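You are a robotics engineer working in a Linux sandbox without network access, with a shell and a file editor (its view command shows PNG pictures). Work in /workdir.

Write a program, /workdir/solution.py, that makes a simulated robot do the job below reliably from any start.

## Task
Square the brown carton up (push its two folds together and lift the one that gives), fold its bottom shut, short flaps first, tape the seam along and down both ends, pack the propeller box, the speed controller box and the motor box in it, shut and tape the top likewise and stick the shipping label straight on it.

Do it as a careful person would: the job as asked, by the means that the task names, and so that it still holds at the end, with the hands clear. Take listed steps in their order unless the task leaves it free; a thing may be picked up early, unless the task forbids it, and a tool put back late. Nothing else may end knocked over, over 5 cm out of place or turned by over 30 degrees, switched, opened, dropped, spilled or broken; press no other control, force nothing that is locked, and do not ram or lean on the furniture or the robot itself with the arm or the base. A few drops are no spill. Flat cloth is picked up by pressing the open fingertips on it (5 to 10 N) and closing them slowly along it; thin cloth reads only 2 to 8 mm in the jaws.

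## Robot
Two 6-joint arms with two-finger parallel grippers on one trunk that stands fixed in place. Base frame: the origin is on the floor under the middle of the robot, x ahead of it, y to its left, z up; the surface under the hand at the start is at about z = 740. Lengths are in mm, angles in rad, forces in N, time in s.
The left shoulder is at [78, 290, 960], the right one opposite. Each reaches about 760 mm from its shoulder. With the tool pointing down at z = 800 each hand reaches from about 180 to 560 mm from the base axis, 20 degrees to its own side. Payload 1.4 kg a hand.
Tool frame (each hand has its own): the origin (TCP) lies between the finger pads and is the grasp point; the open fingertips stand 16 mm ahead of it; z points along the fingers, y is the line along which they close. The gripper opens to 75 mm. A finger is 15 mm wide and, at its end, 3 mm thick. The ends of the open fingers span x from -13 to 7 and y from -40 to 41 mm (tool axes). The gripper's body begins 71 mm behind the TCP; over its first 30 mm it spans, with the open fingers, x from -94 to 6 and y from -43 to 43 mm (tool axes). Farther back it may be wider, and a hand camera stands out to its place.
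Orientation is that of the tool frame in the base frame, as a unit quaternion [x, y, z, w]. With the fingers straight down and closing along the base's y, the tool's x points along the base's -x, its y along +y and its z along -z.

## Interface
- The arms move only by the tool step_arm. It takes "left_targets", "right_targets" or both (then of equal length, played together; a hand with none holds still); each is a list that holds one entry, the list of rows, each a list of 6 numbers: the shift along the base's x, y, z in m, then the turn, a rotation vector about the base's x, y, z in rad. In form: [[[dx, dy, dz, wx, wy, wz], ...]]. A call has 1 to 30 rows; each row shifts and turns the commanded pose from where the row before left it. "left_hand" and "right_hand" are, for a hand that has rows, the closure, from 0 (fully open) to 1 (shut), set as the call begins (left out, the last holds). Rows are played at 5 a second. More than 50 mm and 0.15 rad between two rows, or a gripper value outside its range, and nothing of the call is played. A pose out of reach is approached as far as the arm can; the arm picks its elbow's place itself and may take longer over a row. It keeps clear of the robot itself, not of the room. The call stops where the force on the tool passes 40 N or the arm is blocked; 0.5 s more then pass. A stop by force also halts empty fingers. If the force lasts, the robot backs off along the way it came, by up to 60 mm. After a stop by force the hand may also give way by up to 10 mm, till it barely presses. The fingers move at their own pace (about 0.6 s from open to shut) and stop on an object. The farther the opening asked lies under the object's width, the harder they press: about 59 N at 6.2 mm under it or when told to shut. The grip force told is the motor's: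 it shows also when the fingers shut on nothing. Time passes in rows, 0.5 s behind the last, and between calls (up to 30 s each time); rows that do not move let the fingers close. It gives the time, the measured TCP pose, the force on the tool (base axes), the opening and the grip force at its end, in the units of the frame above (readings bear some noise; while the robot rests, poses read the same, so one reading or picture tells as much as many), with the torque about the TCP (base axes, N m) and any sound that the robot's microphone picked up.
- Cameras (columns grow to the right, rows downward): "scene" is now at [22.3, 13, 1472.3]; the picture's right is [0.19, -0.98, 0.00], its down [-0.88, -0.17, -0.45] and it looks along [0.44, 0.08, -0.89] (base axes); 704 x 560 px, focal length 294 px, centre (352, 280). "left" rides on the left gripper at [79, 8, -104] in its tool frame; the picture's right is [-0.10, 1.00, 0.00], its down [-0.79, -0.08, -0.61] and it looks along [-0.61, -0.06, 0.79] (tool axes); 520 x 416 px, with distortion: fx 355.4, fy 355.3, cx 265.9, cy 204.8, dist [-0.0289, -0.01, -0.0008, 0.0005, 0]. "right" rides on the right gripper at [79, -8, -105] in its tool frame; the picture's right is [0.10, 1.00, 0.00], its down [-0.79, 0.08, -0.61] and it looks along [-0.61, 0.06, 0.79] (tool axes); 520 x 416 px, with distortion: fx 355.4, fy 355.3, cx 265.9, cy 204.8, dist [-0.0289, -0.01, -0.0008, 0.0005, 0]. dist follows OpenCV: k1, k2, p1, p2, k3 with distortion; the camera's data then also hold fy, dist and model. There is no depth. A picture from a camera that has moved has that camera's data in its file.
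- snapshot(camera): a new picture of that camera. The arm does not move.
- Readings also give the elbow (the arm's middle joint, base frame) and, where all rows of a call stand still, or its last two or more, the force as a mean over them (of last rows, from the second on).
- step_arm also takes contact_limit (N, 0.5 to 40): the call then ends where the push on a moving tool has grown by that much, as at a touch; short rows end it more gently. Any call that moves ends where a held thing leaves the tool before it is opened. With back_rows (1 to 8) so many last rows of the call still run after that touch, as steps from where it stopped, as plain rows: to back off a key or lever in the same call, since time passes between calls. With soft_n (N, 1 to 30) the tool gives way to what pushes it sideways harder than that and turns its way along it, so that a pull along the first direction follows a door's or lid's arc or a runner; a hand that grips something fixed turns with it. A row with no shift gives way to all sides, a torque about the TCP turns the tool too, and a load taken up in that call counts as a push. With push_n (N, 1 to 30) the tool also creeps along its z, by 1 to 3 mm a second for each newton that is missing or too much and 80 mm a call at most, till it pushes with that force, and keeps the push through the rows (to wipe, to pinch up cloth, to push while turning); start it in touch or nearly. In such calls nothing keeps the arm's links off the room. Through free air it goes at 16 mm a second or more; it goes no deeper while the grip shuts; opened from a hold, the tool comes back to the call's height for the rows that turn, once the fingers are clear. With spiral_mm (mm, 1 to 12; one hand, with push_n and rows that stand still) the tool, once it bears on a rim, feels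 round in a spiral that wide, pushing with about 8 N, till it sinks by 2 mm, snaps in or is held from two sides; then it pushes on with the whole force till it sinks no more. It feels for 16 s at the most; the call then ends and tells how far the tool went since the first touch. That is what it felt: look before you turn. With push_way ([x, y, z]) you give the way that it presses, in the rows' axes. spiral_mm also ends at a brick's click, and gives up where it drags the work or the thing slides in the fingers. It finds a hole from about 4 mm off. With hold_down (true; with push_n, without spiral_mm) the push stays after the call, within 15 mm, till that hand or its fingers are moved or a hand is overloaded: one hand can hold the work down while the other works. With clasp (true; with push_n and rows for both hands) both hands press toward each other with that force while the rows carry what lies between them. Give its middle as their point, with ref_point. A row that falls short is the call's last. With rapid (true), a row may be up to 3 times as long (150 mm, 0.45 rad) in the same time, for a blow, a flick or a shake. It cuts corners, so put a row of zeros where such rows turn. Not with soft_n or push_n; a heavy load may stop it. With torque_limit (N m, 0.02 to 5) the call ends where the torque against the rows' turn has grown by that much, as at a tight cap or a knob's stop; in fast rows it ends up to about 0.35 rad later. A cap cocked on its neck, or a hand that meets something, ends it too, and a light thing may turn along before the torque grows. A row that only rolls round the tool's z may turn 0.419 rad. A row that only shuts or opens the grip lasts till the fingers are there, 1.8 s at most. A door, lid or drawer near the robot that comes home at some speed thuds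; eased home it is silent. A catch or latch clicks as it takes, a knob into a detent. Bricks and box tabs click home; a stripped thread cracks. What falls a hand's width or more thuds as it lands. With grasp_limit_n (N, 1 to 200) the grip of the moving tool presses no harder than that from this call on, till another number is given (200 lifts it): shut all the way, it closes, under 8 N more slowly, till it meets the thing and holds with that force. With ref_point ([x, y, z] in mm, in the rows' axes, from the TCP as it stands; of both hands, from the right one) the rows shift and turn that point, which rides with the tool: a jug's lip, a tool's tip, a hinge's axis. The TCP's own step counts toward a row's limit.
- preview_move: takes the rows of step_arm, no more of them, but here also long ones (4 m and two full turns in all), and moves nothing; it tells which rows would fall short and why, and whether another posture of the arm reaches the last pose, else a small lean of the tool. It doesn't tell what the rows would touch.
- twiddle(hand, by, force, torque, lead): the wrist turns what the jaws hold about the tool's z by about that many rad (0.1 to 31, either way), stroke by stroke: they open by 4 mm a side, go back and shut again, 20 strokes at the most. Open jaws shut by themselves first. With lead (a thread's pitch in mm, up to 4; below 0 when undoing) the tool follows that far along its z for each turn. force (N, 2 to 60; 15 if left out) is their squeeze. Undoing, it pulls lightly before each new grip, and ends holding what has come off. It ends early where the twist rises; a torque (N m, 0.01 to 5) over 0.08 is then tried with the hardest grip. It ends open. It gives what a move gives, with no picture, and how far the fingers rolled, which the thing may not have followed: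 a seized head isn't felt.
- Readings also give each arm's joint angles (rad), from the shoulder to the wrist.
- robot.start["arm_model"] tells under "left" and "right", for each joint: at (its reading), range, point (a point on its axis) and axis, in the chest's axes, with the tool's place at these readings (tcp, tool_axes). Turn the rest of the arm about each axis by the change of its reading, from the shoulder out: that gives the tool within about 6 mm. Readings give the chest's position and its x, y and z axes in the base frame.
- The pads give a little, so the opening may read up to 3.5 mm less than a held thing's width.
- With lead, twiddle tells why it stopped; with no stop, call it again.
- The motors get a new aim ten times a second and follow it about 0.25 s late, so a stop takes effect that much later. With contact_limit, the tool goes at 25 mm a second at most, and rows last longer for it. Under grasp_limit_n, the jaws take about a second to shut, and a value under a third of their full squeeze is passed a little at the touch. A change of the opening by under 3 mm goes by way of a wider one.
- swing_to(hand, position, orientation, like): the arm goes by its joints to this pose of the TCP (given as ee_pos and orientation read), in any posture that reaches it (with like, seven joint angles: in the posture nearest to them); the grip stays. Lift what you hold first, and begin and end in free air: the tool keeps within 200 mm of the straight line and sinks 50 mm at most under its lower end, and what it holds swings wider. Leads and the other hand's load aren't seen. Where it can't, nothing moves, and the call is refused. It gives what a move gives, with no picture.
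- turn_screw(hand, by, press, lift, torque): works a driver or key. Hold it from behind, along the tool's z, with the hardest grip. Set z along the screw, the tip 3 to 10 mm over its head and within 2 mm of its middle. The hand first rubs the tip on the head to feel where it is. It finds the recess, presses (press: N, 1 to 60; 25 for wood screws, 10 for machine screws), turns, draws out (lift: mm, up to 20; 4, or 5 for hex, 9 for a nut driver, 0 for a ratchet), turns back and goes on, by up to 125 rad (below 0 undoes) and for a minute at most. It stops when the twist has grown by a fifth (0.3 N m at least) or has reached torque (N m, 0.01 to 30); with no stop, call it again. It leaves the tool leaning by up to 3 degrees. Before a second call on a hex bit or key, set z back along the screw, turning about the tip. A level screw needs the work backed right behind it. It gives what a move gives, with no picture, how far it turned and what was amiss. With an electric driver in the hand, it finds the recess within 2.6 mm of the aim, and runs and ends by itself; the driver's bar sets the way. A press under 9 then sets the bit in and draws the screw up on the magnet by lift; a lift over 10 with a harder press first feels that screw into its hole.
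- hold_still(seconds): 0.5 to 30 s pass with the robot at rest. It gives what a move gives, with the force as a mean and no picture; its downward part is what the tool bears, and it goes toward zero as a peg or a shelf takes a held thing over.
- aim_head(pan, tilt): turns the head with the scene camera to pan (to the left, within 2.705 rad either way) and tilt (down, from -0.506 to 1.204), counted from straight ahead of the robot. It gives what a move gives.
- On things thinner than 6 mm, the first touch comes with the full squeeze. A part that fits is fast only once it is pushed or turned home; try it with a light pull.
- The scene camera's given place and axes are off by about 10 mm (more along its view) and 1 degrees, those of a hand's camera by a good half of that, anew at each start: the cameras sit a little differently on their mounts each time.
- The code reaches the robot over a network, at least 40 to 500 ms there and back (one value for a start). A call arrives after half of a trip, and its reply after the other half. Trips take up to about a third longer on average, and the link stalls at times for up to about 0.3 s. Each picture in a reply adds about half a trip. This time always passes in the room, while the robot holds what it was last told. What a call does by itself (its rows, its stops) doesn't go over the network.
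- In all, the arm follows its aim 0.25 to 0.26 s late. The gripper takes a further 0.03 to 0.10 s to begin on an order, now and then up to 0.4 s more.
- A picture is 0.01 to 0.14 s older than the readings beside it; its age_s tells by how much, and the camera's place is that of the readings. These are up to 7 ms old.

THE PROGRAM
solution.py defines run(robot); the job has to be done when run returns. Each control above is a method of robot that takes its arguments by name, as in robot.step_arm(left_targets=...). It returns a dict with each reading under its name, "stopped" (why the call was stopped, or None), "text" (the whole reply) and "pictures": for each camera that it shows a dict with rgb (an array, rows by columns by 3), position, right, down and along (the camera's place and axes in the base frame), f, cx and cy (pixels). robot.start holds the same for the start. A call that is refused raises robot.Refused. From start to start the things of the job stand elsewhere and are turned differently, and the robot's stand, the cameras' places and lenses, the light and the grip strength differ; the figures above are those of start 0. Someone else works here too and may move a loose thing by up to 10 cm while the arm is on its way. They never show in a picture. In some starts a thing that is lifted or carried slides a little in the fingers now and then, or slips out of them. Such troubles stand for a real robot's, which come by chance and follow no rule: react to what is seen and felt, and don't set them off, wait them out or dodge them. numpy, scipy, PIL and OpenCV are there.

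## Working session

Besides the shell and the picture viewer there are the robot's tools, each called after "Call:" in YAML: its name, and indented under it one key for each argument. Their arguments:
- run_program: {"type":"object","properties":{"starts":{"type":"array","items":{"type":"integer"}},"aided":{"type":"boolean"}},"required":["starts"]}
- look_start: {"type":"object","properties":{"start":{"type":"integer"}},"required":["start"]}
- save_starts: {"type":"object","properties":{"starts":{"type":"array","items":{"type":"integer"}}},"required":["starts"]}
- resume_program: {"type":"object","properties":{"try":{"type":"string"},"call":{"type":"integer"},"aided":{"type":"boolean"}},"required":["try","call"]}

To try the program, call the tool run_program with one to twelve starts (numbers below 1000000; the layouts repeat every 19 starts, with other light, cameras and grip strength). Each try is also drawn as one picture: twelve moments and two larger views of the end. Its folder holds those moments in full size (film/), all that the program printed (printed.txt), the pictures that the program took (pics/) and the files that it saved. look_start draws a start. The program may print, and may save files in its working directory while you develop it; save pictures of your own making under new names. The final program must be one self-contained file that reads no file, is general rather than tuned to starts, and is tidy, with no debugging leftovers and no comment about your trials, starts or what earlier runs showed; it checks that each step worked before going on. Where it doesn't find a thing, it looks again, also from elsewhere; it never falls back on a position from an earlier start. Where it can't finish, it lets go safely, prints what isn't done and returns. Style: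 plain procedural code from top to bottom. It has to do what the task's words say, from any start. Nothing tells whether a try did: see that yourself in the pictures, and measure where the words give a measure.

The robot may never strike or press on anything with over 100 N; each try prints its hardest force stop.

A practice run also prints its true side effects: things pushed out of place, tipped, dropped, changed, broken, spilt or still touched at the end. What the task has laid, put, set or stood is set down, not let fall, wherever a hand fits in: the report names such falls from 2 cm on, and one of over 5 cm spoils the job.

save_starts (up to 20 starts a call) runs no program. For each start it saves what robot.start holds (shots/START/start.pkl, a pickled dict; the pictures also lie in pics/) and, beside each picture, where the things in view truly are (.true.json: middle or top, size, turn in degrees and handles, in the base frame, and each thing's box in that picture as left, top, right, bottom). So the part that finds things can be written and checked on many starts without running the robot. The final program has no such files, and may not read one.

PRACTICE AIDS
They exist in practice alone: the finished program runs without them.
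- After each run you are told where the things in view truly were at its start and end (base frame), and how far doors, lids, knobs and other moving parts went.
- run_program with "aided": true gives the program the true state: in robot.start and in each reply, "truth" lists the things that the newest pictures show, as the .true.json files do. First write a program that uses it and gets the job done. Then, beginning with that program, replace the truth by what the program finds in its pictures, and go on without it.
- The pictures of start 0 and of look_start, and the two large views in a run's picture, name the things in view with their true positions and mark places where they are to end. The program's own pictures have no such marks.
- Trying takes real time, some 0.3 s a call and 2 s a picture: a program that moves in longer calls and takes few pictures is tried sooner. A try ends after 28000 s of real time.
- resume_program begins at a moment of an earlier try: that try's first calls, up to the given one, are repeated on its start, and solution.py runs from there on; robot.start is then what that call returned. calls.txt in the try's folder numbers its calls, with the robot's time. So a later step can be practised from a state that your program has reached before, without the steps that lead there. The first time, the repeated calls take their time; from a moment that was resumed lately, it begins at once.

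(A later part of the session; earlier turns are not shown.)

View /tmp/m.png

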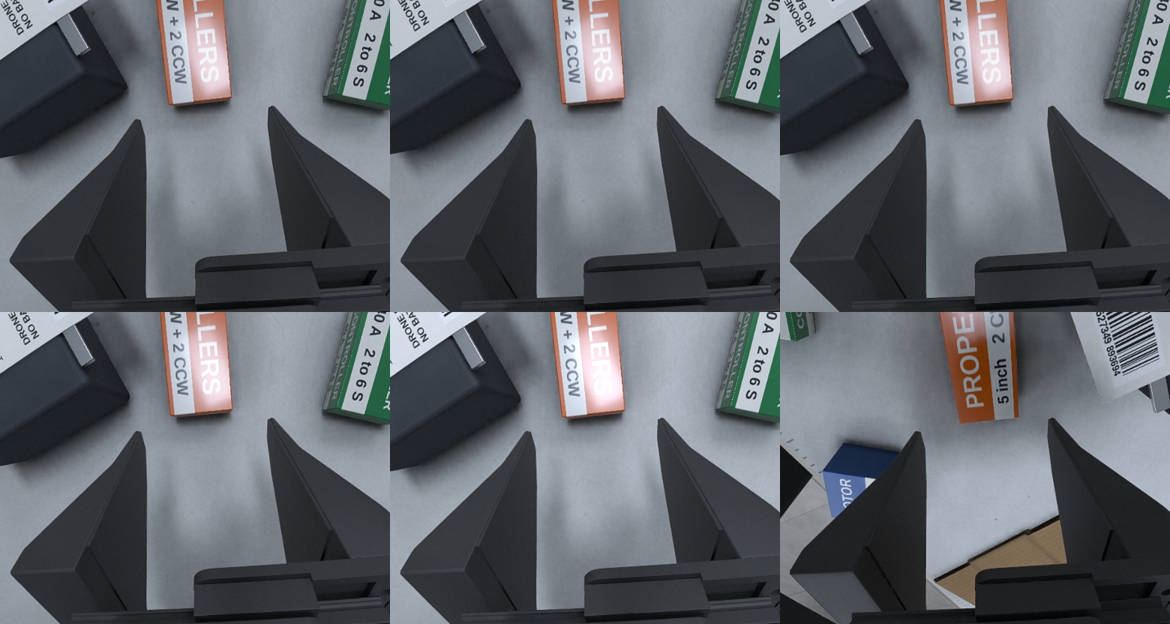

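```bash
cd /workdir && wc -l src/*.py && cat src/i_handling.py
```

```text
   131 src/a_geometry.py
   107 src/b_things.py
   176 src/c_arms.py
   249 src/d_motion.py
   282 src/e_vision.py
   125 src/f_finding.py
    95 src/g_looking.py
   104 src/h_planning.py
   239 src/i_handling.py
   412 src/j_carton.py
   419 src/k_taping.py
   108 src/z_run.py
  2447 total


# ------------------------------------------------------------------ picking and putting

GUN_GRASPS = ((0, 0), (15, 0), (30, 0), (45, 0), (0, 180), (15, 180))   # pitch and roll


def gun_grasp(pitch, roll, lean=0):
    """The open fingers astride the handle, as near to the roll as their backs allow."""
    p = np.array([-38 if roll else -54, -16.5, GUN_HEIGHT + 2])
    return Goal(p, tool(0, pitch, lean, roll), jaws=48.0)


def box_grasp(name, yaw, pitch, ahead=0, depth=18):
    """The open fingers astride a box, with the camera toward yaw and the tips so far ahead."""
    width, height = BOXES[name][1:]
    return Goal(Rz(yaw) @ [ahead, 0, TABLE + height - depth], tool(yaw, pitch, 0, 180), TIP,
                min(width + 20, 75.0), squeeze=BOX_SQUEEZE)


def holding(name, grasp):
    """A grasp, in the thing's own frame, shut on that thing."""
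    tcp = grasp.p - grasp.R @ grasp.point
    if name in BOXES:
        spheres = body_of(solids_of(name, ZERO))
        width, mass, middle = BOXES[name][1], BOX_MASS, spheres[:, :3].mean(0)
    else:
        spheres = GUN_SPHERES + [0, 0, GUN_HEIGHT, 0]
        width, mass, middle = GUN_HANDLE, GUN_MASS, GUN_MIDDLE + GUN_HEIGHT * UP
    spheres = np.c_[(spheres[:, :3] - tcp) @ grasp.R, spheres[:, 3]]
    return grasp._replace(jaws=0.0, cargo=Cargo(name, width, mass, (middle - tcp) @ grasp.R, spheres))


def box_yaws(name):
    return range(0, 360, 90 if BOXES[name][0] == BOXES[name][1] else 180)


def grasp_ease(name, hand, grasp, places):
    """The ease of taking a thing from each of some places, or of putting it there."""
    lifted = shifted(holding(name, grasp), 60 * UP, jaws=grasp.jaws)
    poses = [{hand: goal} for goal in (grasp, backed(grasp, 75), lifted)]
    return ease(poses, places, obstacles(name), slack=4)


def holds(hand, cargo):
    return abs(opening(hand) + 1.5 - cargo.width) < 4.5


def check_hold(hand):
    cargo = world.arms[hand].goal.cargo
    if not holds(hand, cargo):
        raise Trouble('the %s is not in the hand' % cargo.name)


def come_over(name, hand, grasp):
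    """Bring the open hand over a thing, following it if it has been moved; gives its place."""
    period = np.array([2000, 2000, 360 // len(box_yaws(name)) if name in BOXES else 360])
    for _ in range(3):
        place = world.places[name]
        travel(rest=3, **{hand: backed(placed(grasp, place), 75)})
        seen = find(take(hand), name, place, least=0.3)
        if seen is None:
            break
        seen = place + wrap(seen - place, period)
        if not has_moved(seen, place):
            return seen if name in BOXES else place
        world.places[name] = seen
        if grasp_ease(name, hand, grasp, seen[None])[0] < 0.2:
            break
    raise Trouble('the %s is not where it was seen' % name)


def pick(name, hand, grasp):
    place = come_over(name, hand, grasp)
    world.homes.setdefault(name, place)
    goal = placed(grasp, place)
    move(rest=2, **{hand: goal})
    settle(hand)
    if norm(measured(hand).p - goal.p) > 6:
        raise Trouble('the fingers do not get round the ' + name)
    grip(hand, 0.0, grasp.squeeze)
    held = placed(holding(name, grasp), place)
    if not holds(hand, held.cargo):
        grip(hand, grasp.jaws)
        raise Trouble('the fingers have missed the ' + name)
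    world.arms[hand].taken = grasp, world.places.pop(name)
    move(**{hand: [held, shifted(held, 60 * UP)]})
    check_hold(hand)


def let_go(hand, goal, jaws):
    """Lower the cargo the last bit to a goal, until it rests, and open the fingers."""
    move(rest=2, **{hand: shifted(goal, 8 * UP)})
    settle(hand, within=3)
    check_hold(hand)
    move(step=4, **{hand: shifted(goal, force=-UP)})
    move(rest=2, **{hand: goal._replace(cargo=NOTHING)})
    grip(hand, jaws, goal.squeeze)


def put(name, hand, grasp, place):
    goal = placed(holding(name, grasp), place)
    travel(**{hand: shifted(goal, 60 * UP)})
    let_go(hand, goal, grasp.jaws)
    world.places[name] = place
    move(step=15, **{hand: backed(world.arms[hand].goal, 75)})


def spots_for(name):
    """The free places on the table that a thing could be put in."""
    if name in BOXES:
        spots = grid(range(220, 600, 25), range(-300, 300, 25), range(-180, 180, 20))
    else:
        spots = grid(range(300, 600, 25), range(-720, -400, 25), range(-30, 91, 10))
    points = at_place(body_of(solids_of(name, ZERO))[:, :3], spots[:, None])
    spheres = np.insert(points, 3, 0, axis=-1)
    low, high = points.min(1), points.max(1)
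    free = (low[:, 0] > world.front) & (high[:, 1] < 310) & (low[:, 1] > world.right)
    return spots[free][gaps(spheres[free], obstacles(name)).min(-1) > 25]


def grasps_for(name):
    if name in BOXES:
        aheads = [ahead for ahead in (0, -15, 15, -30, 30, -45, 45) if abs(ahead) < BOXES[name][0] / 2 - 20]
        return [box_grasp(name, yaw, pitch, ahead) for ahead in aheads
                for yaw in box_yaws(name) for pitch in (0, -15, 15, -30, 30)]
    return [gun_grasp(pitch, roll) for pitch, roll in GUN_GRASPS]


def relocate(name, spots, worth):
    """Move a thing to one of some spots: one that is easy and worth much, and near if possible."""
    seek(name)
    place, best = world.places[name], (0,)
    good = np.flatnonzero(worth > 0)
    good = good[np.argsort(norm(spots[good] - place, axis=1) / 2000 - worth[good])[:400]]
    spots, worth = spots[good], worth[good] * (1 - norm(spots[good] - place, axis=1) / 3000)
    for hand in HANDS:
        for grasp in grasps_for(name):
            first = grasp_ease(name, hand, grasp, place[None])[0]
            if first > 0.2 and len(spots) and min(first, 1.2) * 0.9 * worth.max() > best[0]:
                score = min(first, 1.2) * np.minimum(grasp_ease(name, hand, grasp, spots) - 0.2, 0.9) * worth
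                if score.max() > best[0]:
                    best = score.max(), hand, grasp, spots[score.argmax()]
    if not best[0]:
        return False
    hand, grasp, spot = best[1:]
    pick(name, hand, grasp)
    put(name, hand, grasp, spot)
    return True


def drag(name):
    """Slide a thing that cannot be lifted toward the robot: a box by its top, the gun by its handle."""
    place, ways = world.places[name], []
    if name in BOXES:
        grips = [Goal((TABLE + BOXES[name][2]) * UP, tool(yaw, pitch, 0, 180), HEEL, 0.0, -4 * UP)
                 for yaw in range(0, 360, 30) for pitch in (15, 30)]
    else:
        grips = [gun_grasp(pitch, roll, lean)._replace(squeeze=9) for lean in (-20, 20, -35, 35)
                 for pitch, roll in GUN_GRASPS]
    for hand in HANDS:
        for goal in (placed(goal, place) for goal in grips):
            for turn in (0, -40, 40):
                by = 75 * Rz(turn) @ unit((SHOULDER[hand] - goal.p) * [1, 1, 0])
                way = [backed(goal, 60), goal, shifted(goal, by), backed(shifted(goal, by), 60)]
                easy = ease([{hand: goal} for goal in way], ZERO[None], obstacles(name), slack=4)[0]
                room = gaps(body_of(solids_of(name, place + by)), obstacles(name)).min()
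                ways.append((min(easy, room / 15, 0.8) - abs(turn) / 1000, hand, way, by))
    easy, hand, way, by = max(ways, key=lambda found: found[0])
    if easy <= 0:
        raise Trouble('the %s is out of reach' % name)
    world.homes.setdefault(name, place)
    travel(**{hand: way[0]})
    move(rest=2, **{hand: backed(way[1], 0)})
    settle(hand, within=3)
    grip(hand, 0.0, way[1].squeeze)
    move(step=6, rest=2, **{hand: [goal._replace(jaws=0.0) for goal in way[1:3]]})
    world.places[name] = place + by
    move(rest=7, **{hand: backed(way[2], 0)})
    move(**{hand: way[3]})


def out_of(room, name, spots):
    """For each spot, 1 if a thing there is well out of some room, down to 0 if it is in the way."""
    low = room[room[:, 2] - room[:, 3] < TABLE + 90]
    distances = np.array([gaps(low, solids_of(name, spot)).min(initial=200) for spot in spots])
    return np.clip((distances - 18) / 25, 0, 1)


def put_aside(name, room):
    """Move a thing out of some room; the gun best goes where it is easily taken up for taping."""
    spots = spots_for(name)
    worth = out_of(room, name, spots) * (0.3 + 0.7 * out_of(world.room, name, spots))
    if name not in BOXES:
        stretch = norm((placed(TAPING_GRASP, spots).p - SHOULDER['right'])[:, :2], axis=1)
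        worth *= np.interp(stretch, (480, 550), (1, 0.5))
        worth *= np.clip(grasp_ease(name, 'right', TAPING_GRASP, spots) - 0.55, 0.04, 0.6)
    return relocate(name, spots, worth)


def apart(room, name):
    return gaps(room, solids_of(name, world.places[name])).min()


def make_room(room):
    """Put aside a thing that lies in some room, or one that hems it in; tell whether one was moved."""
    blocking = [name for name in loose_things() if apart(room, name) < 12]
    if any(put_aside(name, room) for name in blocking):
        return True
    for name in blocking:
        if apart(room, name) < 0:
            around = body_of(solids_of(name, world.places[name])) + [0, 0, 0, 60]
            if any(put_aside(other, np.vstack([room, around])) for other in loose_things()
                   if other != name and apart(around, other) < 12):
                return True
            raise Trouble('the %s is in the way' % name)
    return False


def withdraw():
    """Let go of the work, draw the hands back, and put what they hold where it was taken from."""
    for hand in HANDS:
        adopt(hand)
        goal = world.arms[hand].goal
        if goal.cargo.mass and not holds(hand, goal.cargo):
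            world.places[goal.cargo.name] = np.r_[goal.p[:2], 0]
            goal = goal._replace(cargo=NOTHING)
        if not goal.cargo.name:
            move(rest=4, **{hand: goal._replace(jaws=np.clip(opening(hand) + 10, 26, 75))})
        goal = world.arms[hand].goal
        ways = [backed(goal, back, up) for back, up in ((50, 20), (25, 50), (0, 50), (20, 0), (0, 0))]
        move(**{hand: next(way for way in ways if solve(hand, way)[1] > 0 or way is ways[-1])})
    park()
    for hand in HANDS:
        renew_aim(hand)
    for hand, arm in world.arms.items():
        if arm.goal.cargo.mass:
            put(arm.goal.cargo.name, hand, *arm.taken)
            park()
```

```bash
cd /workdir && cat src/k_taping.py src/z_run.py
```

```text
# ------------------------------------------------------------------ taping

TAPING_GRASP = gun_grasp(15, 180)
GUN_UPRIGHT = np.array([[0, 0, -1], [0, -1, 0], [-1, 0, 0.0]])
HOLD_DOWN = 11.0


def top_of(carton):
    return carton_slabs(carton)[:4, :, 2].max() + CARD / 2


def roller_goal(carton, along, height, tilt, push=0, down=0):
    """The gun's roller so far along the seam and over the top, with its handle tilted ahead."""
    held = holding('tape gun', TAPING_GRASP)
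    return held._replace(p=np.array([0, along, top_of(carton) + height]), R=Rx(-tilt) @ GUN_UPRIGHT @ held.R,
                         point=(GUN_ROLLER + GUN_HEIGHT * UP - held.p) @ held.R,
                         force=push * LEFT - down * UP)


def straddle_goal(carton, angle, down=0, push=0):
    """The left fingers, one on each long flap, as those stand at an angle."""
    height = top_of(carton) + 7.5 * sin(42) + 55 * cos(angle) + CARD / 2 * (sin(angle) - 1)
    jaws = min(2 * (71.8 - 55 * sin(angle) + CARD / 2 * cos(angle)), 75)
    return Goal(np.array([0, 65, height]), tool(0, 0, -42, -90), TIP, jaws, push * LEFT - down * UP)


def steady_goal(carton, down=0, push=0):
    """The left fingers on the far edge of the top, out of the gun's way."""
    return Goal(np.array([58, 60, top_of(carton)]), tool(-140, 50), HEEL, 0.0, push * LEFT - down * UP)


def taping(carton):
    def pose(left, *roller):
        return {'left': left, 'right': roller_goal(carton, *roller)}
    first, second = straddle_goal(carton, 90, HOLD_DOWN), steady_goal(carton, HOLD_DOWN)
    return [{None: [pose(second, 117, -45, 56, -5.5), pose(first, -117, -52, -25, 5.5),
                    pose(second, 150, -30, 45), pose(second, 117, -45, 32, -4),
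                    pose(backed(straddle_goal(carton, 36), 0, 50), -145, 30, -15),
                    pose(first, -135, -52, -25), pose(first, -40, 10, 0, 1, 7),
                    pose(backed(second, 0, 40), -40, 10, 0, 1, 7), pose(second, 30, 10, 20, 1, 7),
                    pose(second, 88, 10, 50, 0, 7), {'body': carton_body(carton)}]}]


def ready_gun():
    """Lay the gun where it is out of the way and can be taken up for taping."""
    for tries in range(6):
        seek('tape gun')
        easy = grasp_ease('tape gun', 'right', TAPING_GRASP, world.places['tape gun'][None])[0]
        if easy > (0.25 if tries else 0.5):
            return
        round_carton = carton_body(world.carton) + [*world.carton.place[:2], 0, 100]
        if not put_aside('tape gun', round_carton) and easy <= 0.25:
            drag('tape gun')
    raise Trouble('the tape gun cannot be taken up')


def roll(*stops, **options):
    work(*[{'right': roller_goal(world.carton, *stop)} for stop in stops], **options)


def hold(*goals, **options):
    work(*[{'left': goal} for goal in goals], **options)


def check_roller(stretch):
    """The roller has kept to its track, and tape has been heard to come off the roll on this stretch."""
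    if 'rip' in world.heard:
        world.taped.add(stretch)
    across, along, height = lag('right')
    if max(abs(across), abs(height), along, -along / 2) > 16:   # the soft arm may let it run ahead
        raise Trouble('the roller has left its track on the ' + stretch)
    if stretch not in world.taped:
        raise Trouble('the tape does not stick to the ' + stretch)
    world.heard = []


def hold_flaps_down():
    """Press both long flaps shut with the left fingers, while the gun waits at the right end."""
    carton = world.carton
    flaps = list(upper_flaps(carton)[1])
    first = max(carton.flaps[flaps].min(), 36)
    approach({'left': backed(straddle_goal(carton, first), 0, 50),
              'right': roller_goal(carton, -145, 30, -15)})
    hold(backed(straddle_goal(carton, first), 0, 15), rest=2)
    settle('left', within=3)
    hold(backed(straddle_goal(carton, first), 0, 3), rest=2)
    world.maybe = [with_flaps(carton, flaps, 90)]
    for angle in (45, 55, 65, 75, 90):
        if angle > first or angle == 90:
            hold(straddle_goal(carton, angle, HOLD_DOWN * sin(angle)), step=6, rest=2)
            if norm(lag('left')) > 30:
                raise Trouble('a finger has missed its flap')
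    if abs(lag('left')[2]) > 10:
        raise Trouble('the long flaps do not lie shut')


def tape_right_end():
    carton = world.carton
    roll((-135, -52, -25), step=12, rest=3)
    settle('right')
    roll((-118, -52, -25), step=5)
    world.heard = []
    work(*[{'left': straddle_goal(carton, 90, HOLD_DOWN, push),
            'right': roller_goal(carton, -117, -52, -25, press)}
           for push, press in ((0, 2), (-2.5, 5.5))], rest=3)
    roll((-117, -15, -25, 5.5), step=5, rest=2)
    check_roller('right end')
    work({'left': straddle_goal(carton, 90, HOLD_DOWN), 'right': roller_goal(carton, -117, -13, -25, 1)})


def tape_along_seam():
    """Start the tape on the top, where it then holds the flaps; move the left hand aside and roll on."""
    carton = world.carton
    roll((-119, 8, -22), (-116, 24, -18), (-93, 22, -12), step=4, rest=2)
    settle('right')
    if lag('right')[1] > 6:
        raise Trouble('the roller does not get onto the top')
    roll((-93, 11, -12), (-93, 10, -12, 0.5, 2), (-93, 10, -12, 1, 7), step=4, rest=3)
    roll((-70, 10, -5, 1, 7), (-40, 10, 0, 1, 7), step=5, rest=2)
    check_roller('seam')

    hold(straddle_goal(carton, 90), rest=2)
    hold(backed(straddle_goal(carton, 90), 30, 25), step=6)
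    world.carton, world.maybe = world.maybe[0], [carton]
    travel(left=placed(backed(steady_goal(carton), 0, 40), carton.place))
    hold(backed(steady_goal(carton), 0, 1), step=8, rest=2)
    hold(steady_goal(carton, HOLD_DOWN), rest=2)
    roll((-10, 10, 8, 1, 7), (30, 10, 20, 1, 7), (60, 10, 35, 1, 7), (88, 10, 50, 0, 7),
         step=5, turn=3, rest=2)
    check_roller('seam')


def tape_left_end():
    """Roll down the end, and tilt the gun back until its blade cuts the tape."""
    carton = world.carton
    world.arms['right'].trim = np.zeros(6)
    roll((92, 10, 52, 0, 1), (112, 14, 55), (123, 6, 56), (121, -10, 56), step=4, rest=2)
    settle('right')
    world.heard = []
    work(*[{'left': steady_goal(carton, HOLD_DOWN, push),
            'right': roller_goal(carton, 117, -10, 56, press, 0.5)}
           for push, press in ((0, -2), (2.5, -5.5))], rest=3)
    roll((117, -45, 56, -5.5, 0.5), step=4, rest=2)
    check_roller('left end')
    for tilt in (48, 40, 32, 26):
        if 'snap' not in world.heard:
            roll((117, -45, tilt, -4), turn=2.3, rest=2)
    if 'snap' not in world.heard:
        raise Trouble('the tape is not cut')
    work({'left': steady_goal(carton, HOLD_DOWN), 'right': roller_goal(carton, 121, -45, 38)})
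    roll((150, -30, 45), step=8)
    hold(steady_goal(carton), backed(steady_goal(carton), 20, 40), step=8)
    park(left=5)
    roll((150, 50, 40))


def check_tape(view):
    """All along the seam, the top has to be of a deeper colour than on both sides of it."""
    carton = world.carton

    def colour(xs, ys):
        uv = project(view, at_place(grid(xs, ys, [top_of(carton)]), carton.place)).astype(np.float32)
        red, _, blue = cv2.remap(view.image, uv[None], None, cv2.INTER_LINEAR)[0].mean(0)
        return red / blue

    for along in range(-98, 98, 14):
        ys = np.arange(along, along + 14)
        if colour(np.arange(-14, 15), ys) < 1.35 * colour(np.r_[-60:-34, 34:60], ys):
            raise Trouble('the tape does not cover the whole seam')


def tape_seam():
    bend_long_flaps()
    ready_gun()
    arrange(taping, TAPING_PLACES)
    seek('tape gun')
    pick('tape gun', 'right', TAPING_GRASP)
    hold_flaps_down()
    tape_right_end()
    tape_along_seam()
    tape_left_end()
    put('tape gun', 'right', *world.arms['right'].taken)
    check_tape(survey())
    world.taped = set()


# ------------------------------------------------------------------ packing

# For each box, in the order of packing: its middle across and along the carton, how far ahead of
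# it and how deep the fingertips hold it, and the hand's pitch and lean. The hand with its camera
# is nearly as long as the carton and the wrist has to clear the far flap, which leaves little choice.
STOWAGE = {'propeller box': (40, 0, 10, 14, 5, 19),
           'speed controller box': (-18, -59, 22, 12, -18, -2),
           'motor box': (-21, 18, -13, 12, 0, -6)}
BETWEEN_ARMS = grid((280, 340), (40, 110), [TABLE], [65])


def stowing_grasp(name, yaw):
    ahead, depth, pitch = STOWAGE[name][2:5]
    return box_grasp(name, yaw, pitch, ahead, depth)


def stow_goal(name, way_round, height=0):
    """A box in the hand, so high over its place in the carton."""
    across, along, _, _, _, lean = STOWAGE[name]
    held = holding(name, stowing_grasp(name, 0))
    lean = np.interp(height, (110, 180), (lean, max(lean, 10)))
    R = Ry(-lean) @ Rz(90 * way_round)
    floor = TABLE + 2 * CARD + BOXES[name][1] / 2 * abs(sin(lean))
    p = [across, way_round * along, floor] + R @ (held.p - TABLE * UP)
    p[0] -= across * min(height / 160, 1)
    return held._replace(p=p + height * UP, R=R @ held.R)


def packing(carton):
    """The stowage may be turned end for end, until the first box is in."""
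    ways_round = [world.way_round] if world.packed else [-1, 1]
    walls = carton_slabs(carton._replace(place=ZERO))
    return [{way_round: [{'right': stow_goal(name, way_round, height), 'walls': walls}
                         for name in STOWAGE if name not in world.packed for height in (0, 110, 180)]
             for way_round in ways_round}, {None: [{'body': carton_body(carton)}]}]


def lies_in_carton(name, view):
    """Whether a view down into the carton shows a box's colour there."""
    inside = silhouette(view, [carton_slabs(world.carton)[:4].reshape(-1, 3)])
    seen = cv2.erode((shows(view, BOX_COLOURS[name]) & inside).astype(np.uint8), np.ones((3, 3))).sum()
    world.quality = seen / inside.sum()
    return seen > 0.002 * inside.sum()


def stowing_ease(name, places):
    """The ease of taking a box from some places as it has to be held for stowing, by grasp and place."""
    return np.array([grasp_ease(name, 'right', stowing_grasp(name, yaw), places) for yaw in box_yaws(name)])


def take_for_stowing(name):
    """Pick a box up with the right hand; if need be, first lay it out for that between the arms."""
    for tries in range(7):
        seek(name)
        easy = stowing_ease(name, world.places[name][None])[:, 0]
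        if easy.max() > (0.25 if tries else 0.5):
            return pick(name, 'right', stowing_grasp(name, box_yaws(name)[easy.argmax()]))
        spots = spots_for(name)
        if not relocate(name, spots, np.clip(stowing_ease(name, spots).max(0) - 0.35, 0, 0.8)):
            if easy.max() < 0.25 and not any(put_aside(other, BETWEEN_ARMS) for other in loose_things()
                                             if other != name and apart(BETWEEN_ARMS, other) < 0):
                drag(name)
    raise Trouble('the %s is out of reach' % name)


def pack_box(name):
    world.way_round = way_round = arrange(packing, PACKING_PLACES)[0]
    take_for_stowing(name)

    jaws = BOXES[name][1] + 8
    approach({'right': stow_goal(name, way_round, 180)})
    settle('right', within=3)
    check_hold('right')
    work(*[{'right': stow_goal(name, way_round, height)} for height in (160, 110, 40)], step=12)
    let_go('right', placed(stow_goal(name, way_round), world.carton.place), jaws)
    world.packed = world.packed + [name]
    work(*[{'right': stow_goal(name, way_round, height)._replace(jaws=jaws, cargo=NOTHING)}
           for height in (40, 110, 160, 180)], step=15, rest=3)
    if not lies_in_carton(name, take('right')):
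        world.packed = world.packed[:-1]
        raise Trouble('the %s is not in the carton' % name)
    survey()


def pack():
    if world.carton.place[1] > PACKING_PLACES[:, 1].max() + 15:
        carry(packing, PACKING_PLACES)
    for name in STOWAGE:
        if name not in world.packed:
            pack_box(name)


# ------------------------------------------------------------------ labelling

def label_goal(style, height=2, jaws=0.0):
    """The fingers at the label's near end, in a frame that lies at that end and runs along it."""
    yaw, pitch, roll = style
    return Goal(np.array([16.0, 0, height]), tool(yaw, pitch, 0, roll), TIP, jaws)


def with_label(goal):
    spheres = np.array([[ahead, 0, 0] for ahead in (25, 60)]) @ goal.R + TIP
    return goal._replace(cargo=Cargo('label', 0.0, 0.0, ZERO, np.c_[spheres, [30, 30]]))


def peeling(style):
    """Up to the label, round its end, and up and back with it; about the feeder's place."""
    goal = shifted(label_goal(style, jaws=30.0), LABEL_END)
    return [shifted(goal, [-45, 0, 50]), shifted(goal, [-34, 0, 0]), goal] + [
        shifted(goal, by, jaws=0.0) for by in ([-4, 0, 13], [-14, 0, 38], [-29, 0, 68], [-45, 0, 105])]


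def label_place(hand, side):
    """Where the label's near end is to lie: lengthwise on the top, beside the seam."""
    return np.array([side * 31, -SIDE[hand] * 50, SIDE[hand] * 90])


def laying_pose(carton, style, height=6):
    hand, grasp, side, _ = style
    goal = label_goal(grasp, top_of(carton) + height)
    return {hand: placed(with_label(goal) if height > 20 else goal, label_place(hand, side))}


def pressing_pose(carton, style, along, across=0, height=0, down=0):
    hand, _, side, (yaw, pitch) = style
    R = tool(yaw, pitch)
    p = np.array([along, across, top_of(carton) + tip_depth(R, UP) + height])
    return {OTHER[hand]: placed(Goal(p, R, TIP, 0.0, -down * UP), label_place(hand, side))}


def label_grasps():
    """The few best ways to take the label off the feeder, or the way in which it is held."""
    if world.label_grasp:
        return [world.label_grasp]
    grasps = [(hand, (yaw, pitch, roll)) for hand in HANDS for yaw in (0, -25, 25) for pitch in (60, 48)
              for roll in (90, -90)]
    eases = [ease([{hand: goal} for goal in peeling(grasp)], world.places['label feeder'][None],
                  obstacles('label feeder', 'carton'))[0] for hand, grasp in grasps]
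    scores = [min(easy, 1) - abs(grasp[0]) / 100 - (60 - grasp[1]) / 50
              for easy, (hand, grasp) in zip(eases, grasps)]
    return [grasps[i] for i in np.argsort(scores)[::-1][:3] if scores[i] > max(scores) - 0.35]


def labelling(carton):
    grasps = label_grasps()
    styles = [(hand, grasp, side, press) for hand, grasp in grasps for side in (1, -1)
              for press in ((150, 25), (-150, 25), (-100, 25), (100, 25))]
    at_feeder = room_of([{hand: goal} for hand, grasp in grasps for goal in peeling(grasp)[:3]],
                        world.places['label feeder'])
    return [{style: [{**laying_pose(carton, style), **pressing_pose(carton, style, 76, down=5)},
                     laying_pose(carton, style, 80), pressing_pose(carton, style, 10, height=40),
                     hovering(laying_pose(carton, style), 70)] for style in styles},
            {None: [{'body': carton_body(carton), 'walls': carton_slabs(carton._replace(place=ZERO)),
                     'clear of': at_feeder + [0, 0, 0, 10]}]}]


def white_share(view, solid):
    marks = whiteness(view)[silhouette(view, [solid])]
    return (marks > 0).sum() / max((marks != 0).sum(), 1)


def take_label():
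    """Pinch the label where it stands out from the feeder, and peel it off."""
    seek('label feeder')
    hand, grasp = arrange(labelling, LABELLING_PLACES)[0][:2]
    seek('label feeder')
    place = world.places['label feeder']
    way = [placed(goal, place) for goal in peeling(grasp)]
    travel(**{hand: way[0]})
    seen = find(take('scene'), 'label feeder', place, least=0.15)
    if seen is not None and norm(seen[:2] - place[:2]) > 25:
        raise Trouble('the feeder has been moved')
    move(rest=2, **{hand: way[1]})
    settle(hand)
    move(step=8, rest=3, **{hand: way[2]})
    if norm(lag(hand)) > 10:
        raise Trouble('the fingers do not get to the label')
    grip(hand, 10.0, 7)   # gently at first, as the label is stiff where it leaves the feeder
    move(rest=4, **{hand: shifted(way[2], 5 * UP, jaws=0.0)})
    move(step=5, **{hand: way[3:-1] + [with_label(way[-1])]})
    world.label_grasp = hand, grasp
    if white_share(survey(), at_place(LABEL, place)) > 0.5:
        world.label_grasp = None
        move(**{hand: world.arms[hand].goal._replace(jaws=30.0, cargo=NOTHING)})
        raise Trouble('the label is still on the feeder')


def lay_label():
    """Lower the label onto the top, pin its far end with the other hand, and let go of it."""
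    carton = world.carton
    world.label_style = style = best_styles(labelling(carton), carton.place)[0][0]
    hand = style[0]
    approach(laying_pose(carton, style, 80))
    work(laying_pose(carton, style, 40), rest=2)
    settle(hand)
    work(laying_pose(carton, style), step=5, rest=2)
    travel(**{OTHER[hand]: placed(pressing_pose(carton, style, 76, height=40)[OTHER[hand]], carton.place)})
    work(pressing_pose(carton, style, 76), step=8, rest=2)
    work(pressing_pose(carton, style, 76, down=5), rest=3)
    goal = world.arms[hand].goal._replace(jaws=15.0, cargo=NOTHING)
    back = Rz(carton.place[2]) @ (-SIDE[hand] * LEFT)
    move(rest=3, **{hand: shifted(goal, 6 * UP)})
    move(step=5, **{hand: [shifted(goal, 6 * UP + 25 * back), shifted(goal, 40 * UP + 60 * back)]})
    work(pressing_pose(carton, style, 76), pressing_pose(carton, style, 76, height=40))
    survey()


def label_on_carton(view):
    """Where the label's near end lies on the carton's top, and how it is turned there."""
    carton, (hand, _, side, _) = world.carton, world.label_style
    shape = block((0, 100), (-30, 30), [top_of(carton)])

    def laid(place):
        return at_place(at_place(shape, place), carton.place)
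    score = scorer(view, whiteness(view), laid(label_place(hand, side)), 50)
    place = climb(lambda place: score([laid(place)]), label_place(hand, side), (8, 8, 6))[0]
    if white_share(view, laid(place)) < 0.7:
        raise Trouble('the label does not lie on the top')
    return place


def press_label():
    """Press the label down in its middle and at its corners, and check that it lies straight."""
    carton, style = world.carton, world.label_style
    approach(pressing_pose(carton, style, 45, height=40))
    for along, across in ((45, 0), (88, -18), (88, 18), (12, -18), (12, 18)):
        work(*[pressing_pose(carton, style, along, across, height, down)
               for height, down in ((12, 0), (0, 0), (0, 5), (0, 5), (0, 5), (0, 0), (12, 0))], step=8)
    work(pressing_pose(carton, style, 12, 18, 50))
    if abs(wrap(label_on_carton(survey())[2], 90)) > 8:
        raise Trouble('the label is not straight')


# ------------------------------------------------------------------ the job

def plan_room():
    """The room that all the jobs on the carton take, each at its best place."""
    tubes = [Carton(ZERO, turns, 90.0, np.repeat([90.0 * (turns > INVERTED), 0], 4)) for turns in range(4)]
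    jobs = [(squaring(world.carton), SQUARING_PLACES)]
    jobs += [(turning(tube), TURNING_PLACES) for tube in tubes[:3]]
    for tube in tubes[INVERTED], tubes[UPRIGHT]:
        sliding = carrying(with_flaps(tube, range(4), 90))
        jobs += [(taping(tube) + sliding, TAPING_PLACES),
                 (short_folding(tube) + long_folding(tube) + sliding, FOLDING_PLACES)]
    places = [choose(places, job_ease(job, places))[0] for job, places in jobs]
    rooms = [best_styles(job, place)[1] for (job, _), place in zip(jobs, places)]
    rooms.append(best_styles(carrying(world.carton), places[0], world.carton.place)[1])
    rooms.append(body_of(carton_slabs(tubes[UPRIGHT]._replace(place=places[-1]))) + [0, 0, 0, 65])
    return np.vstack(rooms)


def clear_table():
    """Put aside what lies in the room that the job takes."""
    world.room = plan_room()
    for name in loose_things():
        if apart(world.room, name) < 12:
            put_aside(name, world.room)
    survey()


def invert():
    turn_to(INVERTED, lambda carton: short_folding(carton) + long_folding(carton), FOLDING_PLACES)


def set_upright():
    turn_to(UPRIGHT, lambda carton: packing(carton) + short_folding(carton), FOLDING_PLACES)


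def put_gun_back():
    """Lay the gun where it was found; if no one grasp does that, by way of another spot."""
    name, home = 'tape gun', world.homes['tape gun']
    if gaps(body_of(carton_slabs(world.carton)), solids_of(name, home)).min() < 25:
        carry(carrying, TURNING_PLACES + 40 * LEFT)
    slack = grid((0, -16, 16), (0, -16, 16), (0, -12, 12))
    for tries in range(6):
        seek(name)
        off = world.places[name] - home
        if max(norm(off[:2]) / 12, abs(wrap(off[2])) / 7) < (3 if tries else 1):
            return
        if not relocate(name, home + slack, 0.3 ** (slack != 0).sum(1)):
            spots = spots_for(name)
            eases = [grasp_ease(name, 'right', grasp, spots) for grasp in grasps_for(name)
                     if grasp_ease(name, 'right', grasp, home + slack).max() > 0.2]
            if not eases or not relocate(name, spots, np.clip(np.max(eases, 0) - 0.3, 0, 0.6)):
                drag(name)
    raise Trouble('the tape gun is not back in its place')


STEPS = (('find the things', take_stock),
         ('make room', clear_table),
         ('square the carton up', square_up),
         ('stand it on its head', invert),
         ('fold the short bottom flaps', fold_short_flaps),
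         ('fold the long bottom flaps', bend_long_flaps),
         ('tape the bottom', tape_seam),
         ('turn it upright', set_upright),
         ('pack the boxes', pack),
         ('fold the short top flaps', fold_short_flaps),
         ('fold the long top flaps', bend_long_flaps),
         ('tape the top', tape_seam),
         ('take the label', take_label),
         ('lay the label on the top', lay_label),
         ('press the label down', press_label),
         ('put the tape gun back', put_gun_back))


def attempt(name, step):
    """Do a step; after a trouble, draw back, look again and go on from what is seen."""
    for tries in range(8):
        try:
            if tries:
                withdraw()
                if step != take_stock:
                    survey()
            step()
            return True
        except (Trouble, world.robot.Refused) as trouble:
            print('%s: %s' % (name, trouble))
        except (ValueError, IndexError, cv2.error) as error:
            print('%s: what is seen makes no sense (%s)' % (name, error))
    return False


def start(robot):
    world.places, world.homes, world.carton, world.maybe = {}, {}, None, []
    world.head_errors, world.packed, world.taped, world.label_grasp = np.zeros(6), [], set(), None
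    start_arms(robot)


def run(robot):
    start(robot)
    for k, (name, step) in enumerate(STEPS):
        if not attempt(name, step):
            print('Not done: ' + ', '.join(name for name, _ in STEPS[k:]))
            break
    try:
        withdraw()
    except (Trouble, robot.Refused) as trouble:
        print('The hands are not drawn back: %s' % trouble)
```

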